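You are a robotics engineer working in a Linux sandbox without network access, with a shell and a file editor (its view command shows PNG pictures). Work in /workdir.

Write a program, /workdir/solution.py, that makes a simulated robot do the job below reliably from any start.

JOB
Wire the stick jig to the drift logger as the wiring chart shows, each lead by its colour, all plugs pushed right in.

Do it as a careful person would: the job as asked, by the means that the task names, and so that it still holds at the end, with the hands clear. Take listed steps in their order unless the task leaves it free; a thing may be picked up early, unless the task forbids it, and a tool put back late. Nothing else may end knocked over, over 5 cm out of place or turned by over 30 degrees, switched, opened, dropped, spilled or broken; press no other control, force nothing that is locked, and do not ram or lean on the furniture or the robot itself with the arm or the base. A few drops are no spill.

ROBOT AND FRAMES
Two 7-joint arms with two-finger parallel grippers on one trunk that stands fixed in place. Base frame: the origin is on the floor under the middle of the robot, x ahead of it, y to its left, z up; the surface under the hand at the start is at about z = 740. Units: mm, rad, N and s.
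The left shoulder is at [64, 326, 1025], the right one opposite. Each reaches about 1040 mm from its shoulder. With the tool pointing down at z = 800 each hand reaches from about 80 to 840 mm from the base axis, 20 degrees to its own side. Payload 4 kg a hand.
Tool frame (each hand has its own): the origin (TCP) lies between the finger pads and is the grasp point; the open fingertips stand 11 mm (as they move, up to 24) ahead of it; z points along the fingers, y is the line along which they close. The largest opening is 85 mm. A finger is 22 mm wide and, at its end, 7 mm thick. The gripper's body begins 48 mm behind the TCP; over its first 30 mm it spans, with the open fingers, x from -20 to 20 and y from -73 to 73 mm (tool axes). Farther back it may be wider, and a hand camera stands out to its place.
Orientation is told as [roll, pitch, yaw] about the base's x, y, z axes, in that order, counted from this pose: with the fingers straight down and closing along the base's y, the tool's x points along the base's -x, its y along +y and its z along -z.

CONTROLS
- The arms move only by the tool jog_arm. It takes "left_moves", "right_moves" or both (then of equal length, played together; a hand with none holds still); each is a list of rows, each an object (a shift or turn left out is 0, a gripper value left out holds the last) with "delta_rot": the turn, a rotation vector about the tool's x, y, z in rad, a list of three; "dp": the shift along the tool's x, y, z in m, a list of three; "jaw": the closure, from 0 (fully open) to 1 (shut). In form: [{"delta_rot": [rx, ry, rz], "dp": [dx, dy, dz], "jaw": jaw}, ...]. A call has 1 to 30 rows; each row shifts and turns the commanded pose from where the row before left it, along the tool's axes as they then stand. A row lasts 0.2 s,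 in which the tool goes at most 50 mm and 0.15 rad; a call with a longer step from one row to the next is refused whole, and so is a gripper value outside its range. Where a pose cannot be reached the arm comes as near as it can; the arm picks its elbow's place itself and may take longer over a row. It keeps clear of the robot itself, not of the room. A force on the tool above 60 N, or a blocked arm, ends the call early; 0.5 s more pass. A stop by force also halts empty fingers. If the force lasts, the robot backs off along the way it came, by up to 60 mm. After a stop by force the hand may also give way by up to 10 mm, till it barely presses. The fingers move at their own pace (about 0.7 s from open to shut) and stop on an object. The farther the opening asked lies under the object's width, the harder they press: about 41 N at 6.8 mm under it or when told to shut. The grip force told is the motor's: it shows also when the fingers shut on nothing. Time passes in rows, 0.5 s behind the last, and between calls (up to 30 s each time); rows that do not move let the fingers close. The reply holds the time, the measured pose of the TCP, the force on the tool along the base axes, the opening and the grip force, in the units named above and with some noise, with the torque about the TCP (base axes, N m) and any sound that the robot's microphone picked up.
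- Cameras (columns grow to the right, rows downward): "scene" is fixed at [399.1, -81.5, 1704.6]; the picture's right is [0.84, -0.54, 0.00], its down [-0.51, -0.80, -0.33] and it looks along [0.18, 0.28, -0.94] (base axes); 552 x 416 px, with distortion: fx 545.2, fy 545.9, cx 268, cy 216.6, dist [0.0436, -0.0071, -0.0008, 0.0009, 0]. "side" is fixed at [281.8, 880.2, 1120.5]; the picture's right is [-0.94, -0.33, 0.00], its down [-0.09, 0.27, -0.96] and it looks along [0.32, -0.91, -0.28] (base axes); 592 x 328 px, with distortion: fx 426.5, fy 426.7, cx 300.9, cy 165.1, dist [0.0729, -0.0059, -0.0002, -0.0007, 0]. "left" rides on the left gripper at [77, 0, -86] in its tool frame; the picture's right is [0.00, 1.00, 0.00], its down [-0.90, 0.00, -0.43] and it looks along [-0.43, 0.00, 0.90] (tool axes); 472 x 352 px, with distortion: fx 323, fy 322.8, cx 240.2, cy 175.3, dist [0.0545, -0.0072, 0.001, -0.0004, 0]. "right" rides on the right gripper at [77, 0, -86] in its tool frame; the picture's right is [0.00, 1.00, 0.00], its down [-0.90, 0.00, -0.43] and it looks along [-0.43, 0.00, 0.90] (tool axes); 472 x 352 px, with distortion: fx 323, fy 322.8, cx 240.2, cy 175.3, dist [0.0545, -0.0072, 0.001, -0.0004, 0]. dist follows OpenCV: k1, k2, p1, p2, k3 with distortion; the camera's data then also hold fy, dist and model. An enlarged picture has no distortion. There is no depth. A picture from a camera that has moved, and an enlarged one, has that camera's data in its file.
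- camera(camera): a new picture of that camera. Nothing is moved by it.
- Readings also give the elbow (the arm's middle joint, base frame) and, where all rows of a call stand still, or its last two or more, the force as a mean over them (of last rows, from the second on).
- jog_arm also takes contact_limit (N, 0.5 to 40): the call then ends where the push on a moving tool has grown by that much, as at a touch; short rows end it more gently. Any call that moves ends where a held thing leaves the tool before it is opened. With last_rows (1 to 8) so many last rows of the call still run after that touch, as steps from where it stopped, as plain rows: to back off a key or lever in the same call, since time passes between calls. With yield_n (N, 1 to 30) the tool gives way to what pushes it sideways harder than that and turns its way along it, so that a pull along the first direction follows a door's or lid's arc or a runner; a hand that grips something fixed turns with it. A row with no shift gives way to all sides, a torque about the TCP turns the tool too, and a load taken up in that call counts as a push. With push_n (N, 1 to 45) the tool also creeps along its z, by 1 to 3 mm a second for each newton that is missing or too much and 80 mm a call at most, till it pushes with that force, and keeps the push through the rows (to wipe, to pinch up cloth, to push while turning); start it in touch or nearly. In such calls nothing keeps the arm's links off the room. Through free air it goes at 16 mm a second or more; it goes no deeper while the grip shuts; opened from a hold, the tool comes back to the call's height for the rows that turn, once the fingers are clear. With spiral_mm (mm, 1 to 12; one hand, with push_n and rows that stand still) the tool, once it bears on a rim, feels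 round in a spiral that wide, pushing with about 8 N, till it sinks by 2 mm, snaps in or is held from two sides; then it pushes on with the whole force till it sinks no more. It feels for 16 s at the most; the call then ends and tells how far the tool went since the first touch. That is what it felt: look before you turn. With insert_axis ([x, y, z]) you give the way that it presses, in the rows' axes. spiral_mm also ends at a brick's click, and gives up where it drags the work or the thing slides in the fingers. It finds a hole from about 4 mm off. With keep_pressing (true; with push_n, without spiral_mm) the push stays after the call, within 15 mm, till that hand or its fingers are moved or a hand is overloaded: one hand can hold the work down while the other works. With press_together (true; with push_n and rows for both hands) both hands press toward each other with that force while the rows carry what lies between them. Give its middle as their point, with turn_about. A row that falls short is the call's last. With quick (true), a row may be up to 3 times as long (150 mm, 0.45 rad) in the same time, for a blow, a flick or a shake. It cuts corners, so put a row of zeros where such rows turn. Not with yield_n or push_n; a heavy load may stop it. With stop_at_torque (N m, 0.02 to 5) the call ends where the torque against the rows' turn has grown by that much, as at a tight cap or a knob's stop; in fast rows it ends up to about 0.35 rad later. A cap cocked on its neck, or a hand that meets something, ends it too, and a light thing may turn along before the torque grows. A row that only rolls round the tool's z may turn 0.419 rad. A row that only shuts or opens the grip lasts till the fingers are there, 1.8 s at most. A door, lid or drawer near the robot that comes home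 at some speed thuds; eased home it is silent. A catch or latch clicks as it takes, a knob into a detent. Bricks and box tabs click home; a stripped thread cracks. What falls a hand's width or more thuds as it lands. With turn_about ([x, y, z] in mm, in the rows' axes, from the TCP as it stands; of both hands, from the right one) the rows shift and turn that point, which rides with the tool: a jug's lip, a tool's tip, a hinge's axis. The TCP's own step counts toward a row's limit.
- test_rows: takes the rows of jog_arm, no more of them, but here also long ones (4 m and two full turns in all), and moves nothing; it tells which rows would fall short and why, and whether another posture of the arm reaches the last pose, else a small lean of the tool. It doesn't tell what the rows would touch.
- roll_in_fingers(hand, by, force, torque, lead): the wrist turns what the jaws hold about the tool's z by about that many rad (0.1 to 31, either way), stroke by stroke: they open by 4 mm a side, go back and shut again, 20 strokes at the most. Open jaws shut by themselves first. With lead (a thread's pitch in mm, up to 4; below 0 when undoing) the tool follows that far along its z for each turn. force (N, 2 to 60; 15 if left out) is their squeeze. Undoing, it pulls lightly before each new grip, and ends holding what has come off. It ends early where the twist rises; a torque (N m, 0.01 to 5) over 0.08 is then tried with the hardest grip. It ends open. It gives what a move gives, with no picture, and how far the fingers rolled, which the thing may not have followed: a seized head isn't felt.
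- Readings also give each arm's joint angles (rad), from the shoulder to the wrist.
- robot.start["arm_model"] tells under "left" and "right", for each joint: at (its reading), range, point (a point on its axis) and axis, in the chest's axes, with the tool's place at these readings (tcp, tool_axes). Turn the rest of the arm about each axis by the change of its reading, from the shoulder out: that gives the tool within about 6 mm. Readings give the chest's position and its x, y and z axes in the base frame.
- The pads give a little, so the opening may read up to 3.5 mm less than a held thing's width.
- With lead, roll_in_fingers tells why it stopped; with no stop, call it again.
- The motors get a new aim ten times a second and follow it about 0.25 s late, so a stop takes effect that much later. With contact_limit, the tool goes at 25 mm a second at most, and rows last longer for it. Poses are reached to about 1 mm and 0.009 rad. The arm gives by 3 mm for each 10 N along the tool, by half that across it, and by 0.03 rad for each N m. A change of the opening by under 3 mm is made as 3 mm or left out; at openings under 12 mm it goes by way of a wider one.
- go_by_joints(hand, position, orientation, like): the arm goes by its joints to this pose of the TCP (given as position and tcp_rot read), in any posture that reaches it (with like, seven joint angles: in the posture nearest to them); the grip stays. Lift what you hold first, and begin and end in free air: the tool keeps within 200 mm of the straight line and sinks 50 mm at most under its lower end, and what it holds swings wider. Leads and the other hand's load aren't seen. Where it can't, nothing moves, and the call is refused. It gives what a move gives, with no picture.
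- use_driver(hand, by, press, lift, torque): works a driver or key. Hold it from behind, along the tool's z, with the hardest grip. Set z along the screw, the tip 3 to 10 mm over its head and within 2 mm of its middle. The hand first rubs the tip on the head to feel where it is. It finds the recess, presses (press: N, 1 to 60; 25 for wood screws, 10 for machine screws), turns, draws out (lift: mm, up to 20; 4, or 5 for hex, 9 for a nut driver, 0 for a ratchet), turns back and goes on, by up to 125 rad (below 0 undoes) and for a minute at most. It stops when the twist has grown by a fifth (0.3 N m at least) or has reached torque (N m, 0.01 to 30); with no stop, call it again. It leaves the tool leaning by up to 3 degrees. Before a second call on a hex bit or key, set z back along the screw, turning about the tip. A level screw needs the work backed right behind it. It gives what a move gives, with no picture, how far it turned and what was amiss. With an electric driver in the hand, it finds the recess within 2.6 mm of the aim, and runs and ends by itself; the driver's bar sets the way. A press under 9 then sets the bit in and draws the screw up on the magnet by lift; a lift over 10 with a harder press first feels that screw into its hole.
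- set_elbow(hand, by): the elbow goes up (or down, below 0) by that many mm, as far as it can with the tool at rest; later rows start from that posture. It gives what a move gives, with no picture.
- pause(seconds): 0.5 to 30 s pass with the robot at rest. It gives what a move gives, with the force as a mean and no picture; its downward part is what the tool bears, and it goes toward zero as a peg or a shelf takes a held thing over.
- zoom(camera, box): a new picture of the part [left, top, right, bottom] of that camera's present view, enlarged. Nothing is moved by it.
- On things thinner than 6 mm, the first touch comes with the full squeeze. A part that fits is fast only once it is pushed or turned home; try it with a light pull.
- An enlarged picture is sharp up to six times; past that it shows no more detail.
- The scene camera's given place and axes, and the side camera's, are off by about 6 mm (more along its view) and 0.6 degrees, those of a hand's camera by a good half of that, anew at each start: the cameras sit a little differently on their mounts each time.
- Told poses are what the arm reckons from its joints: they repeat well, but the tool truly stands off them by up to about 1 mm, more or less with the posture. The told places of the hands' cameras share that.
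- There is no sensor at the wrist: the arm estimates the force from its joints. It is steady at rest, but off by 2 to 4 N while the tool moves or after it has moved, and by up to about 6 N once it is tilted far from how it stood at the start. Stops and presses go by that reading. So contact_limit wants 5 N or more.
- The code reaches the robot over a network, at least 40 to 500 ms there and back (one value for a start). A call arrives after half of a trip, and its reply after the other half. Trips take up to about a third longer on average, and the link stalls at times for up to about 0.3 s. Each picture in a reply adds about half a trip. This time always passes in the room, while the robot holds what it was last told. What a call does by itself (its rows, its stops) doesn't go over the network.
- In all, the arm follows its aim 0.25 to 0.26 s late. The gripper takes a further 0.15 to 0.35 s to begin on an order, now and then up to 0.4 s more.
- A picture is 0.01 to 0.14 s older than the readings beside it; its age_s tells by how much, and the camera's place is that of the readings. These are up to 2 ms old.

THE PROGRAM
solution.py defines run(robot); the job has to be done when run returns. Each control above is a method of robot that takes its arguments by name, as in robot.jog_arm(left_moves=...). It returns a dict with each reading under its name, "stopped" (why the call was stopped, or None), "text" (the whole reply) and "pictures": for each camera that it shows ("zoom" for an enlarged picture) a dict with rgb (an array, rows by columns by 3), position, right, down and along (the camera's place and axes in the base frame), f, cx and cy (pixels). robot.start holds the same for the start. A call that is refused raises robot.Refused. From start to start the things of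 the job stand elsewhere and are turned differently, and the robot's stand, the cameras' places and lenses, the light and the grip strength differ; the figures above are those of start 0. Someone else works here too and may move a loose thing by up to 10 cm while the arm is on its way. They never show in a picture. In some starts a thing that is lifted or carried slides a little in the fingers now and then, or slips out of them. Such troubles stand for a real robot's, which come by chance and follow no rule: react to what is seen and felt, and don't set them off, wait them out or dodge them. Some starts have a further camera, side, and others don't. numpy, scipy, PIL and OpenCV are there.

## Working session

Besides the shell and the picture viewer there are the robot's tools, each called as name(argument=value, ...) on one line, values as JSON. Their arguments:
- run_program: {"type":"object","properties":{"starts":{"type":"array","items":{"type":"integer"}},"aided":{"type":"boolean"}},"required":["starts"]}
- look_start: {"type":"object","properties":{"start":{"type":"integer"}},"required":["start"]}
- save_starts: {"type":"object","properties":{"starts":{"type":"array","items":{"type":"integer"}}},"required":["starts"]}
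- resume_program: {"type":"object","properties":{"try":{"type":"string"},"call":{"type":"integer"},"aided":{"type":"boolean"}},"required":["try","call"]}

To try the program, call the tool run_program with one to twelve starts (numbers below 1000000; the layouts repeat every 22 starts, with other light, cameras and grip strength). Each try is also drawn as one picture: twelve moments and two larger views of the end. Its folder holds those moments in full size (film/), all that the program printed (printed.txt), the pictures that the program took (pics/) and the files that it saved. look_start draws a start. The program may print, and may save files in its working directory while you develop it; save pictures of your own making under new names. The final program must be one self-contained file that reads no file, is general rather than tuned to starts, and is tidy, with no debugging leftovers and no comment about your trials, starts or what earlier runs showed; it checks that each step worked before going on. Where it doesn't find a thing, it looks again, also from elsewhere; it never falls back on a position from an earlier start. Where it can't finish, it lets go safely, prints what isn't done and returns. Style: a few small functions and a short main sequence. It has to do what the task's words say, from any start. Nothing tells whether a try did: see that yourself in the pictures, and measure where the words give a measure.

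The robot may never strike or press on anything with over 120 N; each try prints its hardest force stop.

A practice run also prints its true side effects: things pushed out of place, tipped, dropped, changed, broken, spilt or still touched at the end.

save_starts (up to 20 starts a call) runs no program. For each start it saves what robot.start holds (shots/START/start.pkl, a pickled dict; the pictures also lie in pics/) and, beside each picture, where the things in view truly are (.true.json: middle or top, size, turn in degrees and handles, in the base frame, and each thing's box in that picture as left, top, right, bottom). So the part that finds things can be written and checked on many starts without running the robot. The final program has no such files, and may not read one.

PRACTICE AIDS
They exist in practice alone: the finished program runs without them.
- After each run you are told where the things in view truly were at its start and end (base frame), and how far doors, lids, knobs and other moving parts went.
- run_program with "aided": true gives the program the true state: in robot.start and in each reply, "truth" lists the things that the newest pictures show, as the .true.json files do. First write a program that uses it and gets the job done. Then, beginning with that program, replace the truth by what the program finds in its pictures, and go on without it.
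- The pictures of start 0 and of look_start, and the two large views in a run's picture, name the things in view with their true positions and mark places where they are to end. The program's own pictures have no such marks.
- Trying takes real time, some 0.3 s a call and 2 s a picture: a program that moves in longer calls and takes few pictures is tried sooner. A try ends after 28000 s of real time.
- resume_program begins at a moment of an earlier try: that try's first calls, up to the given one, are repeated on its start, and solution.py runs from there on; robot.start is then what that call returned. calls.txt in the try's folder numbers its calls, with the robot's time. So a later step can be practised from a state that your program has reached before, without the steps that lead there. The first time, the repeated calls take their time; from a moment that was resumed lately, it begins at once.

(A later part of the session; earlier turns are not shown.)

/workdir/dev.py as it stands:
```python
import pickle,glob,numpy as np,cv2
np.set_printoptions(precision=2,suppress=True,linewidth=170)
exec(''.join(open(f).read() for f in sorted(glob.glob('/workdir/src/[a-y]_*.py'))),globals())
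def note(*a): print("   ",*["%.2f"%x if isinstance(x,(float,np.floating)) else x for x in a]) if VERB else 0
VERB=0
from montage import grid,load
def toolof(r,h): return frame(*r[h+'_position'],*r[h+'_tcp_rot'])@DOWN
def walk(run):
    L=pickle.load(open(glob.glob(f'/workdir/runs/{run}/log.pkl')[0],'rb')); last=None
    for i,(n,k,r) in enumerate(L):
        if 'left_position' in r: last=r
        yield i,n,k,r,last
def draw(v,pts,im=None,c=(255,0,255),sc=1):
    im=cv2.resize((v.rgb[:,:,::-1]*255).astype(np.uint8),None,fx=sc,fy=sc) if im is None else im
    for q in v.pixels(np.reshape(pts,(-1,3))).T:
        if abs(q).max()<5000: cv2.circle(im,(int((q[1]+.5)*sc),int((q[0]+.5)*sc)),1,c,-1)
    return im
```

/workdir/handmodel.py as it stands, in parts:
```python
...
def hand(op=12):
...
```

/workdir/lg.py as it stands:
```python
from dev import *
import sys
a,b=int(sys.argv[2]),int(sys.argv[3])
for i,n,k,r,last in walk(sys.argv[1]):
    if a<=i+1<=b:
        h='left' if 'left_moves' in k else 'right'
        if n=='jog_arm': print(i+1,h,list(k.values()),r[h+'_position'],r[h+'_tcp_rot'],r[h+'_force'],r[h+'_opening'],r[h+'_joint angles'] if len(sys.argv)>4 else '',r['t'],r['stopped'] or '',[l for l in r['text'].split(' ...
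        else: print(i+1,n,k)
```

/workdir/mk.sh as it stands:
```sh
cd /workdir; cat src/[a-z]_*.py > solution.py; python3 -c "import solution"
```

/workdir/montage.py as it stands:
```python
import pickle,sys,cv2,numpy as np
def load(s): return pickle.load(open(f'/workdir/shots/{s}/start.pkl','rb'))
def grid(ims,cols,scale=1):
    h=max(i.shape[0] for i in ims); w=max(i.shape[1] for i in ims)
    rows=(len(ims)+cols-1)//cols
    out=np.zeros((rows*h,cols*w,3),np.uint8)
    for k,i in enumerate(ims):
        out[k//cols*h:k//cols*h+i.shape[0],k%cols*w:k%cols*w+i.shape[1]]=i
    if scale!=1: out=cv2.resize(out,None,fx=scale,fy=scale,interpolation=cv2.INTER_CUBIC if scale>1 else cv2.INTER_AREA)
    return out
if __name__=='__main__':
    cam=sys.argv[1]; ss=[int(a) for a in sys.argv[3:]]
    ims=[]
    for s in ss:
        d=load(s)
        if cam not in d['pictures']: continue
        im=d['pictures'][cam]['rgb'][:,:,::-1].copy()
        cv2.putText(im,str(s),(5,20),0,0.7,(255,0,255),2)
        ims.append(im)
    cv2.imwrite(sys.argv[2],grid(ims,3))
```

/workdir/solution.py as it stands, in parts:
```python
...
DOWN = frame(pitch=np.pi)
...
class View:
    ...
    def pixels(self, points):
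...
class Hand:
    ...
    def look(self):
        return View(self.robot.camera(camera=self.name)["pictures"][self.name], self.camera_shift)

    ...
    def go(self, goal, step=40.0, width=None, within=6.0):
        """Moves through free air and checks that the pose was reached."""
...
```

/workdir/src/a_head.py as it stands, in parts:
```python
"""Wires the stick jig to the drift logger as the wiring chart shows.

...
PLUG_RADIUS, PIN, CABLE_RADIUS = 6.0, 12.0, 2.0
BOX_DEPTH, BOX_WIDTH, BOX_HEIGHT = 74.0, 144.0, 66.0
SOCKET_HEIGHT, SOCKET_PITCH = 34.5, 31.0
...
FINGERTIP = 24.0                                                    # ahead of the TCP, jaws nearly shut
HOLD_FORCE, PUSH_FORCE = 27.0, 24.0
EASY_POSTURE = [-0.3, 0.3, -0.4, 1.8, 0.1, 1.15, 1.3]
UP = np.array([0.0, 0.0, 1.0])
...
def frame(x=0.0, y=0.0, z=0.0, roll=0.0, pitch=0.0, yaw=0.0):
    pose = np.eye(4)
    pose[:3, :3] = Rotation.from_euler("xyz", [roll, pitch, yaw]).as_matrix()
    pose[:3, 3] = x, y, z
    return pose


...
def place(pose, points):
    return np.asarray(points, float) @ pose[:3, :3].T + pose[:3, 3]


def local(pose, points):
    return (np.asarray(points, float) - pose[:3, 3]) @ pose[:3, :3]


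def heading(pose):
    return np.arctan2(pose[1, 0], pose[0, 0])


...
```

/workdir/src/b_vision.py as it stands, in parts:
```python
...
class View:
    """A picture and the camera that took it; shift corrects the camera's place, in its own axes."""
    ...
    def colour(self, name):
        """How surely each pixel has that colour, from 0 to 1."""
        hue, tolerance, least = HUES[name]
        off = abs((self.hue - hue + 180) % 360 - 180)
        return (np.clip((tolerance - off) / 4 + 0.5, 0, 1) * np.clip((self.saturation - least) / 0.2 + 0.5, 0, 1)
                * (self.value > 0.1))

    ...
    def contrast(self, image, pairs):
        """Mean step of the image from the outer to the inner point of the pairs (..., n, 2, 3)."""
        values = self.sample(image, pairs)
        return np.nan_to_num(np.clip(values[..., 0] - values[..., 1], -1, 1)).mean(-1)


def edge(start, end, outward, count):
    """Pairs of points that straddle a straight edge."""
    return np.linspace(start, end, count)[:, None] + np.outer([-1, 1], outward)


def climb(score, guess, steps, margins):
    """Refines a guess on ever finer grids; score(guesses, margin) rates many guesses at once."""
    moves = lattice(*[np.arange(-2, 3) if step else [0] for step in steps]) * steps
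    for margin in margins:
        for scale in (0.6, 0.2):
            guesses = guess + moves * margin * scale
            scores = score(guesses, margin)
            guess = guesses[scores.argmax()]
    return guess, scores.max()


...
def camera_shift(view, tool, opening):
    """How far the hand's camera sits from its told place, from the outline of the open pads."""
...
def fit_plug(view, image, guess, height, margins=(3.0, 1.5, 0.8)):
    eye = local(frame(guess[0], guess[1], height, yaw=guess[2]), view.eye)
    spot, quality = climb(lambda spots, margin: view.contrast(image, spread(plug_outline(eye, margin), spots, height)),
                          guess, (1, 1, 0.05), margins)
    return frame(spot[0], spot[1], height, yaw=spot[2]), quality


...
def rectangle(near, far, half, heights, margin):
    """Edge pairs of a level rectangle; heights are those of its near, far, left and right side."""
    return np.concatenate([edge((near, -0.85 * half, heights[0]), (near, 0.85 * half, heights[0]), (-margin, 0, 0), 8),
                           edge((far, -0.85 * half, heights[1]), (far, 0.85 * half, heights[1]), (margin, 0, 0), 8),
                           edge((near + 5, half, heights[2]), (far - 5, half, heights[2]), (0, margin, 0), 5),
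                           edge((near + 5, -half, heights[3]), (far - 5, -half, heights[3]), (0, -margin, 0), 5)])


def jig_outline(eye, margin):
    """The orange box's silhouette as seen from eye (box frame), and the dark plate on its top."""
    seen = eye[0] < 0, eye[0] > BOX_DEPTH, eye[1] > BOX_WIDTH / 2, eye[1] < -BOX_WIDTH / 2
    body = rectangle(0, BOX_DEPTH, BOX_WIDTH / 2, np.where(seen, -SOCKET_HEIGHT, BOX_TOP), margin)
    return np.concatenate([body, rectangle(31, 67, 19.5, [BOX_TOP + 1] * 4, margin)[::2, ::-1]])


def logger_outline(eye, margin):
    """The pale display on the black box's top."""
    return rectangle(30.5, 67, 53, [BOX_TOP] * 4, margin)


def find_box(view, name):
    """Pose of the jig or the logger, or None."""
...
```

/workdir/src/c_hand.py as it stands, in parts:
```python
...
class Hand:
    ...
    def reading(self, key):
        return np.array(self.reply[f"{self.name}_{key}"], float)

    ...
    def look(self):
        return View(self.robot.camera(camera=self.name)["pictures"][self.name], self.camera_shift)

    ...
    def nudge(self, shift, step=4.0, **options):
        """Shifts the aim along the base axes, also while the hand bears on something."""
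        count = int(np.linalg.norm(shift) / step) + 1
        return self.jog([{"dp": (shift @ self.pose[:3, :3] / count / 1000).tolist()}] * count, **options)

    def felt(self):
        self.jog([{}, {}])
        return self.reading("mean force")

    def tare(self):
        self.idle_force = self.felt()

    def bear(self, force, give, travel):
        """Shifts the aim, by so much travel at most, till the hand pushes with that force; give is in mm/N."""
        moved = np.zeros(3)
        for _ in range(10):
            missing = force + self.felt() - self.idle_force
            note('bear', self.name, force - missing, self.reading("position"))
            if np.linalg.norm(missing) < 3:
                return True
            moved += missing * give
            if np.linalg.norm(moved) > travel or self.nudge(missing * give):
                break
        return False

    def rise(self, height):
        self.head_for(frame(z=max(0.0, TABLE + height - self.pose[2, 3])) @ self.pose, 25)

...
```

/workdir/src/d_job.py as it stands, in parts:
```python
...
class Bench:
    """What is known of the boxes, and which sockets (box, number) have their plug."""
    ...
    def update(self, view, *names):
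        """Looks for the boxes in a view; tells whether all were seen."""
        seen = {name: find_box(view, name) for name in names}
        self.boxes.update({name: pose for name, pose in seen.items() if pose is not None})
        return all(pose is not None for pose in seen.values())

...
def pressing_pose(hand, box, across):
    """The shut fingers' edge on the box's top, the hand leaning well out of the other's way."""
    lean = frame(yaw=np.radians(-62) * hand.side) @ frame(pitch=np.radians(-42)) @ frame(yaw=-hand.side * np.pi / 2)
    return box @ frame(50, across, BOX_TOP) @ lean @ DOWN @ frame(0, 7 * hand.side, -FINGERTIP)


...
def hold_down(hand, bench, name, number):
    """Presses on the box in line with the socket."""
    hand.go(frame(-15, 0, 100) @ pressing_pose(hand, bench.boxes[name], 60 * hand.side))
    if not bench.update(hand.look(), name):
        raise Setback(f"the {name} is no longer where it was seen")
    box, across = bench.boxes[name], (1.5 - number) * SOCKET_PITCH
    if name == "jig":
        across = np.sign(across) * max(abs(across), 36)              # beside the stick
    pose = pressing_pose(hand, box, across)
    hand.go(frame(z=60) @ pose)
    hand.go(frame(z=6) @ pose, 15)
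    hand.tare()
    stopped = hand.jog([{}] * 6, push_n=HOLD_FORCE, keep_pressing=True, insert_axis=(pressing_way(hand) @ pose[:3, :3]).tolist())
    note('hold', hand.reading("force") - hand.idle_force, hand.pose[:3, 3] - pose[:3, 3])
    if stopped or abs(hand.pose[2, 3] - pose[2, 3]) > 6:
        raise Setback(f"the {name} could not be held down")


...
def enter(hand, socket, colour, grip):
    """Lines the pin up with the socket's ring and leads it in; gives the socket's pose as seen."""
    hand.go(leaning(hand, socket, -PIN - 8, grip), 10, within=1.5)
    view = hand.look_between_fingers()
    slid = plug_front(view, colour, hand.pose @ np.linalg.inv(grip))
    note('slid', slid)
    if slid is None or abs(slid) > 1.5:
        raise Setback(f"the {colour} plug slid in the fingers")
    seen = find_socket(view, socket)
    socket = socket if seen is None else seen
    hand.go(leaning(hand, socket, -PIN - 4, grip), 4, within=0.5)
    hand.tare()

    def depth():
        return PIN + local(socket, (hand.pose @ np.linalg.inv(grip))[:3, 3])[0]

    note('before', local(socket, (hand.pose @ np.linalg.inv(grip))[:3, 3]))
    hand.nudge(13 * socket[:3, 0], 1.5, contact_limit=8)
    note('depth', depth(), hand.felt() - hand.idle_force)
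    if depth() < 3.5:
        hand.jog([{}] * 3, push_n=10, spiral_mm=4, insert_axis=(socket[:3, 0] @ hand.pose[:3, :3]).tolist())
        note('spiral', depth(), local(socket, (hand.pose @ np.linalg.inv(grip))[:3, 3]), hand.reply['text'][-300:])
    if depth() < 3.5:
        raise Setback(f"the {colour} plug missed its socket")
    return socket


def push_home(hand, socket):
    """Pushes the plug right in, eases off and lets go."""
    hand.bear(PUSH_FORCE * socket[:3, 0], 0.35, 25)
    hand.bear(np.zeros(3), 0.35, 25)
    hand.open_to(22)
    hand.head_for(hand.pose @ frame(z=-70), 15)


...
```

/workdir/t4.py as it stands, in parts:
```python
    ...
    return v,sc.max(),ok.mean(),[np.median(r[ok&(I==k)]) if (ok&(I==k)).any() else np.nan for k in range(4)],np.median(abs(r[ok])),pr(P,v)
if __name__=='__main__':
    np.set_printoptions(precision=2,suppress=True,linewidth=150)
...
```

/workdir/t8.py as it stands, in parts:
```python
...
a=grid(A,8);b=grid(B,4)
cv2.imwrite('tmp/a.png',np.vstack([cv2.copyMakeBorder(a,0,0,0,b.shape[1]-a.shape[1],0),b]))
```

```bash
cd /workdir && sed -n 11,105p runs/013_start0/notes.txt | grep -v ' jig 0\.' | cut -c1-200 | awk '!/bear/ || NR<48'; python3 - <<'E'
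from dev import *
ims=[]
for i,n,k,r,last in walk('013*'):
    if n in('camera','zoom') and 27<i<135:
        im=list(r['pictures'].values())[0]['rgb'][:,:,::-1].copy(); cv2.putText(im,str(i+1),(3,16),0,.6,(255,0,255),2); ims.append(im)
        print(i+1,[(t['name'][:5],t['centre'],t['yaw']) for t in r['truth'] if t['name']=='stick jig' or t['name'].endswith('plug') and t['centre'][2]>760])
cv2.imwrite('tmp/a.png',grid(ims[:12],4,0.9))
E
```

```text
 28 plug red [602.9 352.8 746. ] 87.48
 31 down [-0.1  0.6 -0.3]
 33 ahead 1.10 12.0
 41 hold [ 1.7  1.8 18.8] [-2.7 -1.5 -2.8]
 44 slid -0.30
 44 ring 0.63 [-4. -3.  0.]
 45 short left 0.83 0.01
 46 short left 0.57 0.01
 47 short left 0.71 0.01
 48 before [-16.5  -0.3  -0.6]
 50 depth 5.92 [-6.1  1.4  2.1]
 51 bear left [ 6.1 -1.4 -2. ] [657.4 171.6 791.6]
 53 bear left [10.8 -0.7 -2.2] [661.6 172.5 791.9]
 55 bear left [15.2 -0.5 -0.8] [662.9 173.  792. ]
 57 bear left [10.5  2.1 -0.7] [667.  173.6 791.9]
 59 bear left [19.2  0.5 -3.9] [667.2 173.7 792. ]
 61 bear left [19.4  2.4 -1.2] [667.4 173.8 792.2]
 63 bear left [22.1  2.3 -1.9] [667.5 173.8 792.2]
 65 bear left [22.   3.2 -0.6] [667.5 173.8 792.1]
 66 bear left [21.9  3.2 -0.6] [667.6 173.8 792.1]
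 68 bear left [7.2 5.2 4.2] [667.3 173.7 791.8]
 70 bear left [4.3 3.3 2.7] [667.2 173.6 791.6]
 72 bear left [3.7 2.4 2.6] [667.  173.5 791.5]
 74 bear left [1.4 1.6 2. ] [666.9 173.4 791.4]
 81 gap jig 3 1.31 -1.26 0.95 0.86
 85 plug green [481.4 303.6 746. ] 94.41
 88 down [-0.6  0.4 -0.6]
 90 ahead 1.50 12.0
 98 hold [-0.2  1.8 18.8] [-2.8 -2.5 -3. ]
101 slid -0.10
101 ring 0.62 [-4.2 -3.6  0. ]
102 short left 1.42 0.00
103 short left 1.01 0.00
104 short left 0.67 0.01
105 before [-16.   -0.3  -0.2]
106 stopped left stopped in row 9 (left hand): the force on the tool changed by as much as was asked; the commanded pose now lies on the row's line, as far along as the tool got
107 depth 5.40 [-4.5  0.6  0.4]
108 bear left [ 4.5 -0.6 -0.4] [650.9 202.4 791.8]
110 bear left [ 7.  -0.1 -1. ] [655.2 203.  791.6]
112 bear left [13.6 -0.6 -2.2] [657.  203.5 791.9]
114 bear left [12.   0.8 -0.5] [661.1 204.6 792. ]
116 bear left [20.2 -0.2 -2.7] [661.5 204.9 792.2]
118 bear left [20.6  1.8 -1.3] [661.7 204.8 792.2]
120 bear left [21.1  2.6 -1.3] [661.8 204.9 792.2]
121 bear left [21.   2.6 -1.3] [661.8 204.9 792.2]
123 bear left [8.8 4.6 3.9] [661.5 204.7 791.9]
125 bear left [2.8 4.5 4. ] [661.3 204.5 791.7]
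138 gap jig 2 2.49 1.62 0.86 2.18
145 hold [-1.9  3.2 19. ] [-2.9 -1.3 -3. ]
149 down [ 0.2  1.1 -0.1]
183 gap jig 2 2.43 1.08 0.82 2.81
190 hold [-0.4  3.1 19. ] [-2.7 -2.2 -2.8]
194 down [-0.8  0.3 -0.2]
222 gap jig 2 2.73 1.81 0.81 3.21
229 hold [ 2.7  4.5 19.6] [-2.4 -2.  -3.1]
233 down [ 0.1 -0.5 -0.8]
33 []
37 [('red p', [621.0, 154.0, 811.0], 102.0), ('stick', [719.0, 222.0, 785.0], -79.0)]
44 [('red p', [660.0, 167.0, 775.0], 101.0), ('stick', [718.0, 222.0, 785.0], -79.0)]
81 [('red p', [680.0, 167.0, 774.0], 100.0), ('stick', [719.0, 222.0, 785.0], -79.0)]
83 [('red p', [680.0, 167.0, 774.0], 100.0), ('stick', [719.0, 222.0, 785.0], -79.0)]
85 [('red p', [680.0, 167.0, 774.0], 100.0), ('stick', [719.0, 222.0, 785.0], -79.0)]
90 [('red p', [680.0, 167.0, 774.0], 100.0)]
94 [('green', [614.0, 184.0, 810.0], 103.0), ('red p', [680.0, 167.0, 774.0], 100.0), ('stick', [719.0, 222.0, 785.0], -79.0)]
101 [('green', [654.0, 199.0, 774.0], 100.0), ('red p', [680.0, 167.0, 774.0], 100.0), ('stick', [719.0, 222.0, 785.0], -79.0)]
```

View /workdir/tmp/a.png

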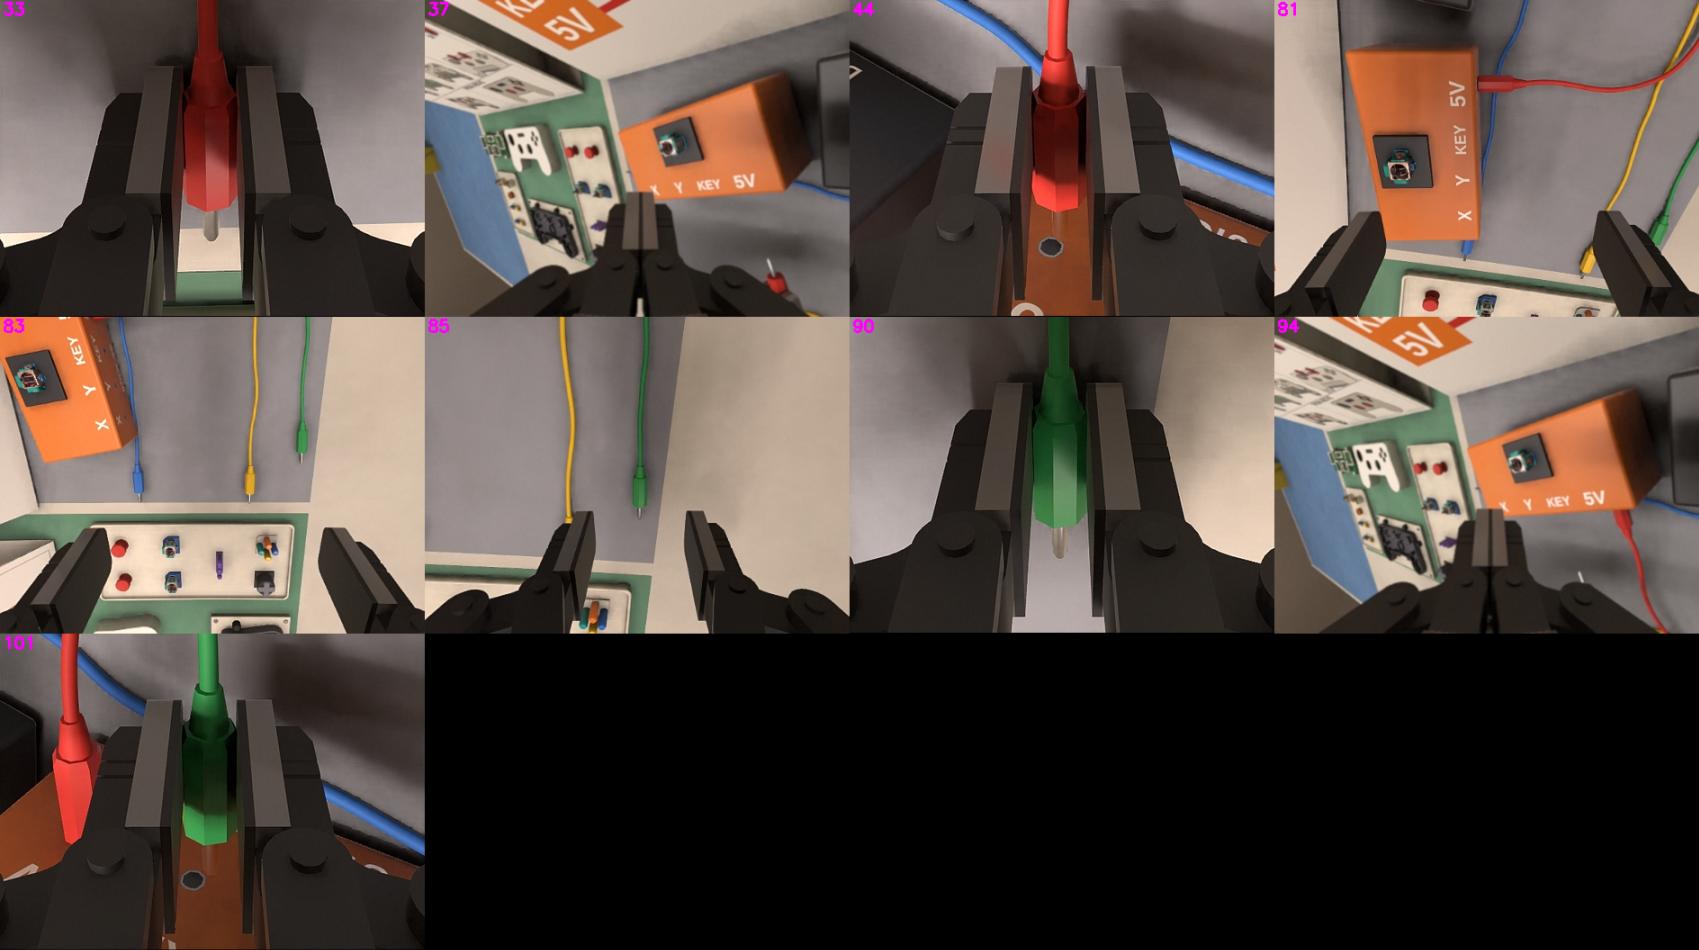

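```bash
cd /workdir && python3 - <<'E'
s=open('/workdir/src/b_vision.py').read()
s=s.replace('''            guess = guesses[scores.argmax()]
''','''            guess = np.average(guesses, 0, np.exp((scores - scores.max()) / 0.01))
''')
open('/workdir/src/b_vision.py','w').write(s)
E
cat > t10.py <<'E'
from dev import *
import sys,collections
def views(run):
    sh={}
    for i,n,k,r,last in walk(run):
        if n in('camera','zoom'):
            h=k['camera']; p=list(r['pictures'].values())[0]
            if h not in sh: sh[h]=camera_shift(View(p),toolof(last,h),last[h+'_opening']); continue
            yield i+1,n,h,View(p,sh[h]),r.get('truth',[]),last
if __name__=='__main__':
  D=collections.defaultdict(list)
  for run in ['008_start%d'%s for s in(2,4,5,7,17,20)]+['013*']:
    seen=0
    for i,n,h,v,T,last in views(run):
        if n!='camera' or i>140: continue
        for name,tn in(('jig','stick jig'),('logger','drift logger')):
            B=find_box(v,name)
            if B is None: continue
            t=[t for t in T if t['name']==tn]
            if t: D[name+' truth centre'].append(np.r_[local(B,t[0]['centre'])[:2],t[0]['yaw']+90-np.degrees(heading(B))])
            eye=local(B,v.eye); o=np.arange(-5,5,.1)
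            def meas(key,img,a,b,n):
                pr=edge(a,b,np.array(n)*.8,9)[None]+o[:,None,None,None]*np.array(n)
                sc=v.contrast(img,place(B,pr))
                if sc.max()>.25: D[name+' '+key].append([np.average(o,weights=np.clip(sc-.6*sc.max(),0,None))])
            im=v.colour('orange') if name=='jig' else -v.light
            for key,a,b,n,sn in(('near',(0,-60),(0,60),(-1,0,0),eye[0]<0),('far',(74,-60),(74,60),(1,0,0),eye[0]>74),('left',(8,72),(66,72),(0,1,0),eye[1]>72),('right',(8,-72),(66,-72),(0,-1,0),eye[1]<-72)):
                z=-34.5 if sn else 31.5; meas(key+(' bottom' if sn else ' top'),im,a+(z,),b+(z,),n)
            n0,f0,w,z,im=(31,67,19.5,32.5,-im) if name=='jig' else (30.5,67,53,31.5,v.light)
            for key,a,b,n in(('p near',(n0,-w+3),(n0,w-3),(-1,0,0)),('p far',(f0,-w+3),(f0,w-3),(1,0,0)),('p left',(n0+3,w),(f0-3,w),(0,1,0)),('p right',(n0+3,-w),(f0-3,-w),(0,-1,0))):
                meas(key,im,a+(z,),b+(z,),n)
  for k in sorted(D): print(k,len(D[k]),np.median(D[k],0),np.std(D[k],0))
E
python3 t10.py
```

```text
jig far bottom 2 [2.14] [0.04]
jig far top 17 [-0.68] [0.78]
jig left top 19 [-0.82] [1.32]
jig near bottom 16 [-1.28] [0.84]
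jig near top 2 [-0.02] [0.04]
jig p far 17 [-0.37] [0.71]
jig p left 19 [-0.02] [0.6]
jig p near 19 [-0.5] [0.45]
jig p right 19 [-0.21] [0.62]
jig right bottom 6 [-1.16] [0.82]
jig right top 7 [-0.53] [0.54]
jig truth centre 18 [36.55  0.73 -0.05] [1.42 1.37 0.59]
logger far top 11 [-0.73] [0.78]
logger left bottom 1 [-0.52] [0.]
logger left top 2 [-0.93] [0.07]
logger near bottom 4 [-2.18] [0.37]
logger p far 13 [0.28] [0.31]
logger p left 13 [-0.63] [0.3]
logger p near 14 [0.22] [0.24]
logger p right 13 [-0.54] [0.37]
logger right top 10 [-1.85] [0.65]
logger truth centre 11 [39.15  1.11  0.05] [1.38 1.09 0.39]
```

```bash
cd /workdir && python3 - <<'E'
s=open('/workdir/src/b_vision.py').read()
s=s.replace("rectangle(0, BOX_DEPTH, BOX_WIDTH / 2, np.where","rectangle(2, BOX_DEPTH - 1, BOX_WIDTH / 2 - 0.8, np.where").replace("rectangle(31, 67, 19.5,","rectangle(33, 68, 19.4,").replace("rectangle(30.5, 67, 53,","rectangle(29.2, 66.2, 52.4,")
open('/workdir/src/b_vision.py','w').write(s)
s=open('/workdir/src/c_hand.py').read()
i=s.index("    def felt("); j=s.index("    def rise(")
s=s[:i]+'''    def tare(self):
        self.idle_force = self.reading("force")

    def bear(self, force):
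        """Shifts the aim, by 25 mm at most, till the hand pushes with that force."""
        moved = np.zeros(3)
        for _ in range(10):
            missing = force + self.reading("force") - self.idle_force
            moved += GIVE * missing
            if np.linalg.norm(missing) < 3 or np.linalg.norm(moved) > 25 or self.nudge(GIVE * missing):
                break
        note('bear', self.name, _, force - missing, self.reading("position"))

'''+s[j:]
open('/workdir/src/c_hand.py','w').write(s)
s=open('/workdir/src/d_job.py').read()
s=s.replace("hand.bear(PUSH_FORCE * socket[:3, 0], 0.35, 25)","hand.bear(PUSH_FORCE * socket[:3, 0])").replace("hand.bear(np.zeros(3), 0.35, 25)","hand.bear(np.zeros(3))")
s=s.replace("hand.felt() - hand.idle_force","hand.reading('force') - hand.idle_force").replace("within=0.5","within=0.8").replace("frame(50, across","frame(53, across").replace("frame(z=6) @ pose","frame(z=4) @ pose")
open('/workdir/src/d_job.py','w').write(s)
s=open('/workdir/src/a_head.py').read()
s=s.replace("BOX_HEIGHT = 74.0","BOX_HEIGHT = 76.0").replace("EASY_POSTURE","GIVE = 0.35                                                         # of the arm, in mm/N\nEASY_POSTURE")
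s=s.replace("27.0, 24.0","27.0, 25.0")
open('/workdir/src/a_head.py','w').write(s)
E
cat > t11.py <<'E'
from t10 import *
import dev
dev.VERB=0
for i,n,h,v,T,last in views('013*'):
    if n=='camera' and i in(81,138,183,222):
        b=Bench({'jig':['yellow','blue','green','red']}); b.update(v,'jig')
        for number in (2,3):
            socket=b.socket('jig',number); c=b.chart['jig'][number]
            plug,q=fit_plug(v,v.colour(c),np.array([*socket[:2,3],heading(socket)]),socket[2,3],(5,3,1.5,.8))
            print(i,c,local(socket,plug[:3,3]),round(q,2),np.degrees([heading(plug),heading(socket)]),b.boxes['jig'][:2,3])
    if n=='camera' and i in(37,94): print(i,find_box(v,'jig')[:2,3])
E
python3 t11.py; sh mk.sh
```

```text
37 [680.9  215.84]
81 green [ 0. -0.  0.] 0.0 [10.62 10.62] [680.84 213.81]
81 red [0.08 0.06 0.  ] 0.95 [11.4  10.62] [680.84 213.81]
94 [681.12 215.95]
138 green [-1.08  0.85  0.  ] 0.86 [13.19 11.07] [680.73 213.25]
138 red [-0.05  0.38  0.  ] 0.97 [12.03 11.07] [680.73 213.25]
183 green [-1.12  0.79  0.  ] 0.82 [13.31 10.14] [681.38 213.44]
183 red [0.03 0.67 0.  ] 1.0 [10.88 10.14] [681.38 213.44]
222 green [-1.2   0.92  0.  ] 0.81 [12.61  9.53] [682.49 214.2 ]
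222 red [0.1  0.73 0.  ] 0.97 [10.71  9.53] [682.49 214.2 ]
```

run_program(starts=[0], aided=true)

```text
start 0: the program ran to its end; ended at 297 s after 211 calls; force stops 0; side effects: none; picture: runs/014_start0/film.png
truly, at the start (base frame, mm): yellow lead middle [541.0, 155.0, 742.0]; yellow plug middle [541.0, 345.0, 746.0], turned -180.0 degrees; yellow plug middle [542.0, -34.0, 746.0], turned -180.0 degrees; blue lead middle [670.0, 154.0, 742.0]; blue plug middle [673.0, 343.0, 746.0], turned 179.0 degrees; blue plug middle [666.0, -36.0, 746.0], turned 179.0 degrees; green lead middle [495.0, 105.0, 742.0]; green plug middle [484.0, 294.0, 746.0], turned -176.0 degrees; green plug middle [508.0, -84.0, 746.0], turned -176.0 degrees; red lead middle [593.0, 153.0, 742.0]; red plug middle [603.0, 343.0, 746.0], turned 177.0 degrees; red plug middle [584.0, -36.0, 746.0], turned 177.0 degrees; lock ring middle [542.0, -221.0, 773.0], turned -90.0 degrees; button pad middle [517.0, 427.0, 755.0], turned -90.0 degrees; menu key strip middle [577.0, 454.0, 754.0], turned -90.0 degrees; direction pad middle [517.0, 481.0, 754.0], turned -90.0 degrees
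truly, at the end (base frame, mm): yellow lead middle [538.0, 155.0, 742.0]; yellow plug middle [540.0, 344.0, 746.0], turned -180.0 degrees; yellow plug middle [540.0, -34.0, 746.0], turned -176.0 degrees; blue lead middle [653.0, 153.0, 747.0]; blue plug middle [654.0, 170.0, 747.0], turned 129.0 degrees; blue plug middle [665.0, 5.0, 746.0], turned 172.0 degrees; green lead middle [533.0, 72.0, 750.0]; green plug middle [669.0, 177.0, 774.0], turned 115.0 degrees; green plug middle [505.0, -93.0, 746.0], turned -163.0 degrees; red lead middle [568.0, 70.0, 754.0]; red plug middle [683.0, 149.0, 774.0], turned 115.0 degrees; red plug middle [590.0, -86.0, 746.0], turned -160.0 degrees; lock ring middle [542.0, -221.0, 773.0], turned -90.0 degrees; handheld middle [530.0, -305.0, 760.0], turned -90.0 degrees; button pad middle [517.0, 427.0, 755.0], turned -90.0 degrees; lock ring middle [542.0, -389.0, 773.0], turned -90.0 degrees
Not done: the blue plug is not right in the jig.
211 calls; 127 SETBACK the right hand cannot reach [695. 234. 889.]; 184 SETBACK the blue plug is no longer where it was seen; 203 SETBACK the blue plug is no longer where it was seen
```

```bash
cd /workdir; grep -E 'ahead|hold|slid|ring|depth|spiral|bear|gap|SETB|makesh|reloc|stopped' runs/014_start0/notes.txt | cut -c1-110
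```

```text
 33 ahead 0.60 12.0
 40 hold [-0.2  3.2 19.1] [-2.6 -1.  -2.7]
 43 slid 0.40
 43 ring 0.65 [-1.8 -2.3  0. ]
 45 depth 5.70 [-4.6  0.2  0.3]
 51 bear left 6 [23.9  3.2 -1.1] [667.9 173.7 791.9]
 57 bear left 6 [ 1.8  1.9 -0.7] [667.1 173.5 790.6]
 64 gap jig 3 0.12 0.71 0.94 0.86
 73 ahead 1.10 12.0
 80 hold [ 2.3  0.7 19.2] [-1.3 -2.1 -2.7]
 83 slid -0.10
 83 ring 0.63 [-2.5 -1.6  0. ]
 85 depth 5.42 [-5.9  0.   0.9]
 91 bear left 6 [23.   3.2 -0.9] [661.4 204.2 791.7]
 95 bear left 4 [2.4 1.2 1.1] [661.  203.8 791.1]
102 gap jig 2 1.16 0.72 0.88 2.76
111 ahead 1.60 11.6
127 SETBACK the right hand cannot reach [695. 234. 889.]
138 ahead 0.30 12.0
145 hold [ 2.2  2.7 19.4] [-1.6 -1.8 -2.6]
148 slid -0.40
148 ring 0.56 [-3.6 -1.6  0. ]
151 stopped left stopped in row 9 (left hand): the force on the tool changed by as much as was asked; the comm
151 depth 3.74 [-0.1  0.4  0.4]
156 bear left 5 [21.   8.9 -1.8] [631.9 204.1 792.3]
160 bear left 4 [ 1.6  0.1 -1. ] [632.3 206.  795.3]
167 gap jig 1 1.68 1.14 0.24 32.37
184 SETBACK the blue plug is no longer where it was seen
203 SETBACK the blue plug is no longer where it was seen
```

```bash
cd /workdir && cat > pv.py <<'E'
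from dev import *
import sys
a,b=int(sys.argv[2]),int(sys.argv[3]); ims=[]
for i,n,k,r,last in walk(sys.argv[1]):
    if n in('camera','zoom') and a<=i+1<=b:
        im=list(r['pictures'].values())[0]['rgb'][:,:,::-1].copy(); cv2.putText(im,str(i+1)+k['camera'][0],(3,16),0,.6,(255,0,255),2); ims.append(im)
        if len(sys.argv)>4: print(i+1,[(t['name'][:5],t['centre'],t['yaw'],t['tilt']) for t in r.get('truth',[]) if t['name'] in('stick jig','drift logger') or t['name']==sys.argv[4]+' plug'])
cv2.imwrite('tmp/a.png',grid(ims[:16],4,0.8))
E
python3 pv.py '014*' 103 185 blue; sed -n '/^10[3-9]/,/^14[0-9]/p' runs/014_start0/notes.txt | cut -c1-120 | head -30; python3 lg.py '014*' 112 127 j | cut -c1-260
```

```text
104 [('blue ', [673.0, 343.0, 746.0], 179.0, 90), ('blue ', [666.0, -36.0, 746.0], 179.0, 90), ('drift', [738.0, 52.0, 773.0], -90.0, 0), ('stick', [719.0, 222.0, 785.0], -79.0, 0)]
106 [('blue ', [673.0, 343.0, 746.0], 179.0, 90), ('blue ', [666.0, -36.0, 746.0], 179.0, 90), ('stick', [719.0, 222.0, 785.0], -79.0, 0)]
111 [('blue ', [673.0, 343.0, 746.0], 179.0, 90), ('blue ', [667.0, -36.0, 746.0], 179.0, 90), ('stick', [719.0, 222.0, 785.0], -79.0, 0)]
115 [('blue ', [607.0, 216.0, 809.0], 101.0, 90), ('blue ', [664.0, -8.0, 746.0], 179.0, 90), ('stick', [702.0, 206.0, 785.0], -57.0, 0), ('drift', [738.0, 52.0, 773.0], -90.0, 0)]
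131 [('blue ', [673.0, 348.0, 749.0], -177.0, 72), ('blue ', [674.0, -2.0, 746.0], 177.0, 90), ('drift', [738.0, 52.0, 773.0], -90.0, 0), ('stick', [705.0, 210.0, 785.0], -63.0, 0)]
133 [('blue ', [673.0, 348.0, 749.0], -177.0, 72), ('blue ', [674.0, -2.0, 746.0], 177.0, 90), ('stick', [705.0, 210.0, 785.0], -63.0, 0)]
138 [('blue ', [673.0, 348.0, 749.0], -179.0, 73), ('blue ', [674.0, -2.0, 746.0], 177.0, 90), ('stick', [705.0, 210.0, 785.0], -63.0, 0)]
142 [('blue ', [599.0, 176.0, 813.0], 122.0, 75), ('blue ', [666.0, 5.0, 746.0], 172.0, 90), ('stick', [707.0, 212.0, 785.0], -65.0, 0), ('drift', [738.0, 52.0, 773.0], -90.0, 0)]
148 [('blue ', [636.0, 198.0, 778.0], 119.0, 75), ('blue ', [665.0, 5.0, 746.0], 172.0, 90), ('stick', [706.0, 211.0, 785.0], -65.0, 0), ('drift', [738.0, 52.0, 773.0], -90.0, 0)]
167 [('blue ', [654.0, 170.0, 747.0], 129.0, 85), ('blue ', [665.0, 5.0, 746.0], 172.0, 90), ('stick', [707.0, 212.0, 785.0], -65.0, 0), ('drift', [738.0, 52.0, 773.0], -90.0, 0)]
169 [('blue ', [654.0, 170.0, 747.0], 129.0, 85), ('blue ', [665.0, 5.0, 746.0], 172.0, 90), ('drift', [738.0, 52.0, 773.0], -90.0, 0), ('stick', [707.0, 212.0, 785.0], -65.0, 0)]
171 [('blue ', [654.0, 170.0, 747.0], 129.0, 85), ('blue ', [665.0, 5.0, 746.0], 172.0, 90), ('drift', [738.0, 52.0, 773.0], -90.0, 0)]
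173 [('blue ', [654.0, 170.0, 747.0], 129.0, 85), ('blue ', [665.0, 5.0, 746.0], 172.0, 90), ('drift', [738.0, 52.0, 773.0], -90.0, 0), ('stick', [707.0, 212.0, 785.0], -65.0, 0)]
175 [('blue ', [654.0, 170.0, 747.0], 129.0, 85), ('blue ', [665.0, 5.0, 746.0], 172.0, 90), ('drift', [738.0, 52.0, 773.0], -90.0, 0), ('stick', [707.0, 212.0, 785.0], -65.0, 0)]
177 [('blue ', [654.0, 170.0, 747.0], 129.0, 85), ('blue ', [665.0, 5.0, 746.0], 172.0, 90), ('drift', [738.0, 52.0, 773.0], -90.0, 0)]
179 [('blue ', [654.0, 170.0, 747.0], 129.0, 85), ('blue ', [665.0, 5.0, 746.0], 172.0, 90), ('drift', [738.0, 52.0, 773.0], -90.0, 0), ('stick', [707.0, 212.0, 785.0], -65.0, 0)]
181 [('blue ', [654.0, 170.0, 747.0], 129.0, 85), ('blue ', [665.0, 5.0, 746.0], 172.0, 90), ('drift', [738.0, 52.0, 773.0], -90.0, 0), ('stick', [707.0, 212.0, 785.0], -65.0, 0)]
184 [('blue ', [654.0, 170.0, 747.0], 129.0, 85), ('blue ', [665.0, 5.0, 746.0], 172.0, 90), ('stick', [707.0, 212.0, 785.0], -65.0, 0), ('drift', [738.0, 52.0, 773.0], -90.0, 0)]
104 jig 0.75 [680.5 213.3  10.6]
106 plug blue [672.7 352.8 746. ] 88.63
109 down [-0.2 -0.3 -0.7]
111 ahead 1.60 11.6
115 jig 0.85 [669.3 185.7  32.6]
116 short right 14.98 0.07
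117 short right 11.94 0.05
118 short right 11.20 0.05
127 SETBACK the right hand cannot reach [695. 234. 889.]
131 jig 0.75 [669.6 191.8  27.2]
133 plug blue [672.4 358.6 746. ] 88.10
136 down [-1.5 -0.2 -0.3]
138 ahead 0.30 12.0
142 jig 0.85 [671.9 196.4  24.9]
112 left [5] [673.0, 331.3, 831.9] [-0.002, -0.052, 1.552] [0.1, -0.5, -4.1] 11.6 [-0.204, 0.972, -0.515, 1.117, 0.513, 1.173, 1.271] 160.8  ["left joints allow a turn about the tool's z of: [2.094, -5.061]"]
113 left [12] [593.0, 222.1, 825.7] [-0.527, -0.044, 0.211] [1.3, 1.4, -2.5] 12.0 [-0.688, 1.11, -1.141, 1.66, 0.714, 0.717, 2.416] 164.5  ["left joints allow a turn about the tool's z of: [1.047, -6.283]"]
114 right [5] [725.3, 155.0, 928.0] [-0.731, -0.002, 2.843] [0.4, 1.0, 0.5] 0.0 [0.391, 1.056, -0.155, 0.766, -0.515, 0.871, -0.487] 166.2  ["right joints allow a turn about the tool's z of: [2.793, -4.014]"]
115 camera {'camera': 'right'}
116 right [3] [699.1, 220.8, 895.0] [-0.733, 0.004, -3.126] [1.2, -0.1, 0.0] 0.0 [0.487, 1.421, -0.138, 0.037, -0.518, 1.346, -0.436] 168.2  ['right hand out of reach, approached as far as the arm can: row 3 (row 3: joint 4 at its end (1 is at the shoulder); s
117 right [1] [696.7, 222.8, 893.0] [-0.737, 0.005, -3.114] [0.4, -0.2, 0.0] 0.0 [0.49, 1.433, -0.14, 0.019, -0.52, 1.356, -0.429] 169.2  ['right hand out of reach, approached as far as the arm can: row 1 (row 1: joint 4 at its end (1 is at the shoulder); shor
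118 right [1] [695.9, 223.3, 892.4] [-0.737, 0.007, -3.107] [0.7, 0.5, 0.1] 0.0 [0.49, 1.433, -0.141, 0.019, -0.522, 1.356, -0.422] 170.0  ['right hand out of reach, approached as far as the arm can: row 1 (row 1: joint 4 at its end (1 is at the shoulder); sho
119 left [7] [572.8, 209.7, 825.5] [-0.525, -0.045, 0.213] [5.0, 1.8, -4.9] 11.6 [-0.684, 1.075, -1.126, 1.74, 0.726, 0.651, 2.361] 172.0  ["left joints allow a turn about the tool's z of: [1.047, -6.283]"]
120 right [1] [695.9, 223.2, 896.0] [-0.737, 0.007, -3.107] [0.7, 0.0, -1.4] 0.0 [0.49, 1.428, -0.14, 0.019, -0.52, 1.36, -0.426] 172.9  ["right joints allow a turn about the tool's z of: [2.618, -3.316]"]
121 right [6] [604.3, 13.5, 958.8] [-0.737, 0.005, -3.061] [0.5, 1.1, 1.2] 0.0 [0.082, 0.798, -0.304, 1.246, -0.593, 1.037, 0.089] 175.5  ["right joints allow a turn about the tool's z of: [3.316, -4.014]"]
122 left [1] [572.7, 209.6, 825.4] [-0.527, -0.045, 0.213] [3.4, 1.1, -4.1] 11.6 [-0.684, 1.075, -1.127, 1.74, 0.726, 0.653, 2.361] 176.4  ["left joints allow a turn about the tool's z of: [1.047, -6.283]"]
123 left [12] [671.1, 326.8, 825.0] [0.007, -0.054, 1.543] [-0.6, -2.8, -2.5] 12.0 [-0.188, 0.979, -0.497, 1.121, 0.506, 1.166, 1.274] 179.4  ["left joints allow a turn about the tool's z of: [2.094, -5.061]"]
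124 left [3] [672.9, 331.0, 788.5] [-0.005, -0.051, 1.546] [0.9, 1.2, 0.9] 12.0 [-0.195, 1.021, -0.48, 1.157, 0.524, 1.077, 1.258] 181.4  ["left joints allow a turn about the tool's z of: [2.094, -5.061]"]
125 left [6, 8] [672.4, 328.8, 768.6] [0.0, -0.056, 1.548] [2.7, 1.7, 2.1] 11.6 [-0.183, 1.051, -0.466, 1.161, 0.532, 1.049, 1.246] 183.2  ["left joints allow a turn about the tool's z of: [2.094, -5.061]"]
126 left [1] [672.7, 329.0, 767.5] [0.001, -0.056, 1.548] [1.7, 0.8, -0.2] 23.7 [-0.183, 1.052, -0.466, 1.161, 0.532, 1.049, 1.246] 184.4  ["left joints allow a turn about the tool's z of: [2.094, -5.061]"]
127 left [4] [672.2, 325.3, 838.2] [0.0, -0.056, 1.548] [1.8, 0.0, -1.3] 23.7 [-0.183, 0.96, -0.492, 1.112, 0.492, 1.182, 1.276] 185.9  ["left joints allow a turn about the tool's z of: [2.094, -5.061]"]
```

View /workdir/tmp/a.png

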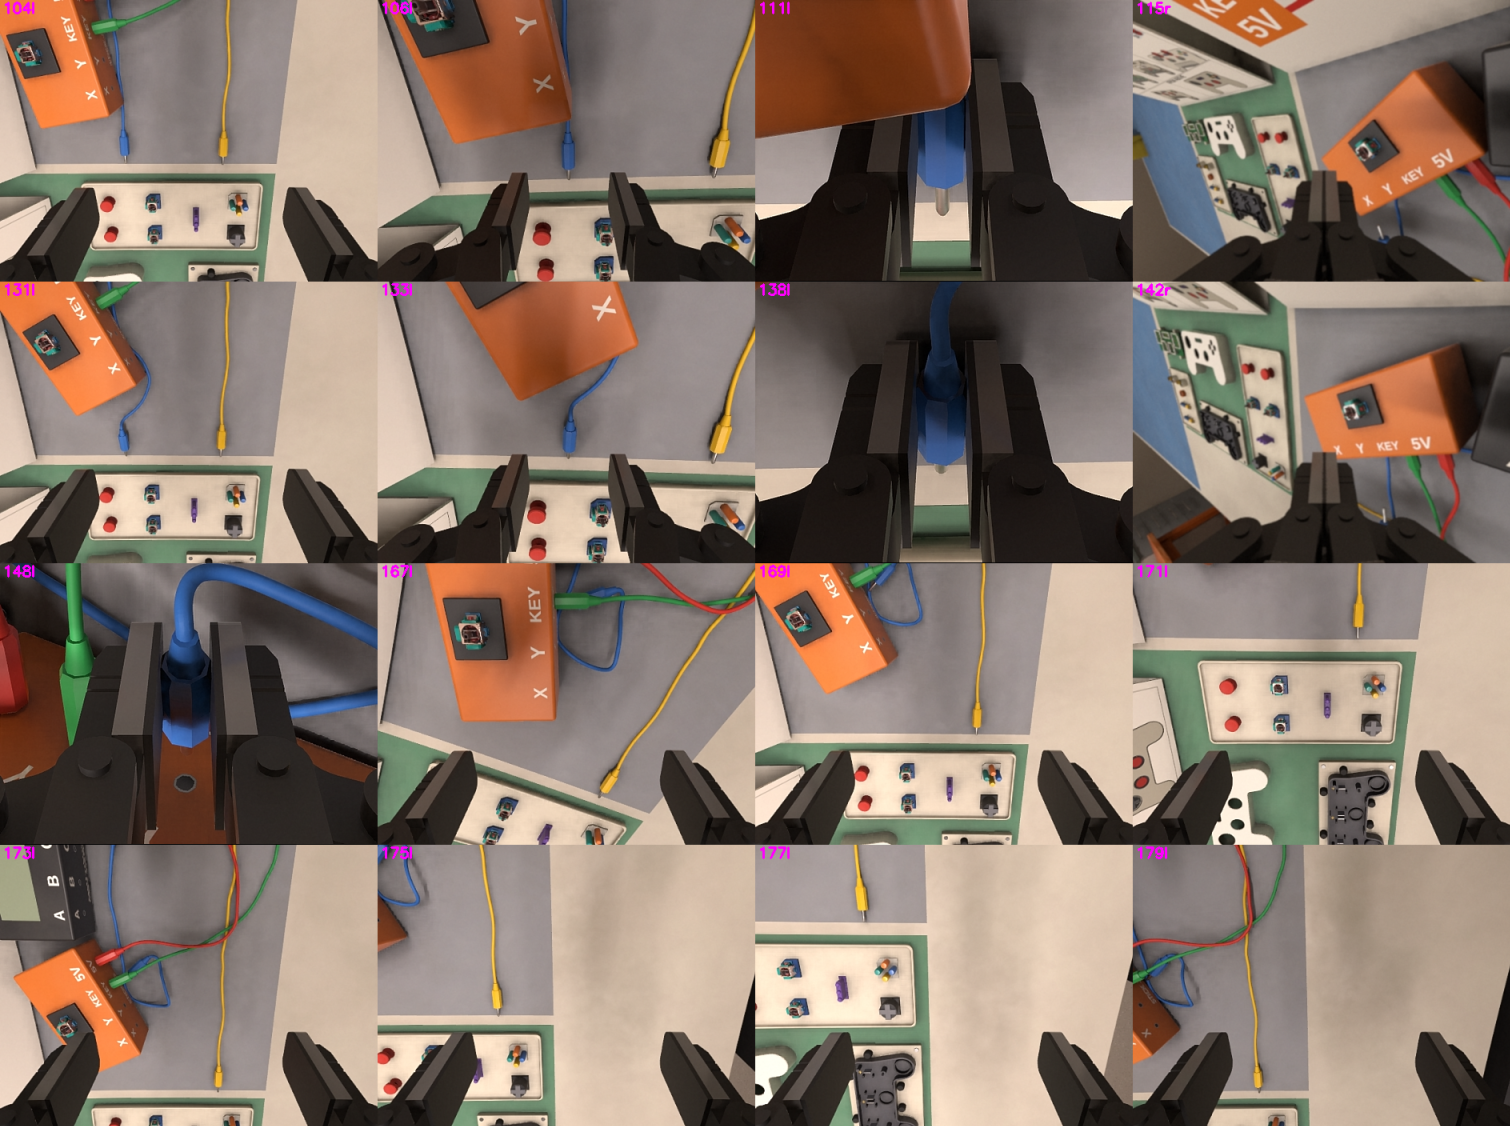

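```bash
cd /workdir && cat > x1.py <<'E'
def run(robot):
    np.set_printoptions(precision=1,suppress=True)
    h=Hand(robot,'left')
    h.go(frame(560,330,900,yaw=0.3)@DOWN,width=85)
    h.go(frame(600,300,830,pitch=-0.9,yaw=0.0)@DOWN)
    v=h.look(); r,c=v.pixels(np.array([670,280,745.]))
    robot.zoom(camera='left',box=[int(c-70),int(r-52),int(c+70),int(r+52)])
    h.go(frame(650,380,850,pitch=-0.8,yaw=-0.9)@DOWN,within=30)
    v=h.look(); r,c=v.pixels(np.array([670,280,745.]))
    robot.zoom(camera='left',box=[int(c-70),int(r-52),int(c+70),int(r+52)])
E
cat src/[a-d]_*.py x1.py > solution.py; echo 'def note(*a): pass' >> solution.py; grep -n . runs/014_start0/calls.txt | sed -n 23,26p
```

```text
23:23 42.2 s go_by_joints
24:24 46.0 s jog_arm
25:25 47.7 s jog_arm
26:26 47.8 s camera
```

resume_program(try="014_start0", call=23)

```text
start 0: the program ran to its end; ended at 53 s after 7 calls; force stops 0; side effects: none; picture: runs/015_start0/film.png
truly, at the start (base frame, mm): yellow lead middle [541.0, 155.0, 742.0]; yellow plug middle [541.0, 345.0, 746.0], turned -180.0 degrees; yellow plug middle [542.0, -34.0, 746.0], turned -180.0 degrees; blue lead middle [670.0, 154.0, 742.0]; blue plug middle [673.0, 343.0, 746.0], turned 179.0 degrees; blue plug middle [666.0, -36.0, 746.0], turned 179.0 degrees; green lead middle [495.0, 105.0, 742.0]; green plug middle [484.0, 294.0, 746.0], turned -176.0 degrees; green plug middle [508.0, -84.0, 746.0], turned -176.0 degrees; red lead middle [593.0, 153.0, 742.0]; red plug middle [603.0, 343.0, 746.0], turned 177.0 degrees; red plug middle [584.0, -36.0, 746.0], turned 177.0 degrees; lock ring middle [542.0, -221.0, 773.0], turned -90.0 degrees; button pad middle [517.0, 427.0, 755.0], turned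 -90.0 degrees; menu key strip middle [577.0, 454.0, 754.0], turned -90.0 degrees; direction pad middle [517.0, 481.0, 754.0], turned -90.0 degrees
truly, at the end (base frame, mm): yellow lead middle [541.0, 155.0, 742.0]; yellow plug middle [541.0, 345.0, 746.0], turned -180.0 degrees; yellow plug middle [542.0, -34.0, 746.0], turned -180.0 degrees; blue lead middle [670.0, 154.0, 742.0]; blue plug middle [673.0, 343.0, 746.0], turned 179.0 degrees; blue plug middle [666.0, -36.0, 746.0], turned 179.0 degrees; green lead middle [495.0, 105.0, 742.0]; green plug middle [484.0, 294.0, 746.0], turned -176.0 degrees; green plug middle [508.0, -84.0, 746.0], turned -176.0 degrees; red lead middle [593.0, 153.0, 742.0]; red plug middle [603.0, 343.0, 746.0], turned 177.0 degrees; red plug middle [584.0, -36.0, 746.0], turned 177.0 degrees; plug-in stick module middle [639.0, 427.0, 756.0], turned -90.0 degrees; red thumb cap middle [703.0, 428.0, 751.0], turned -90.0 degrees; keys tray middle [611.0, 454.0, 744.0], turned -90.0 degrees; plug-in stick module middle [639.0, 481.0, 756.0], turned -90.0 degrees
```

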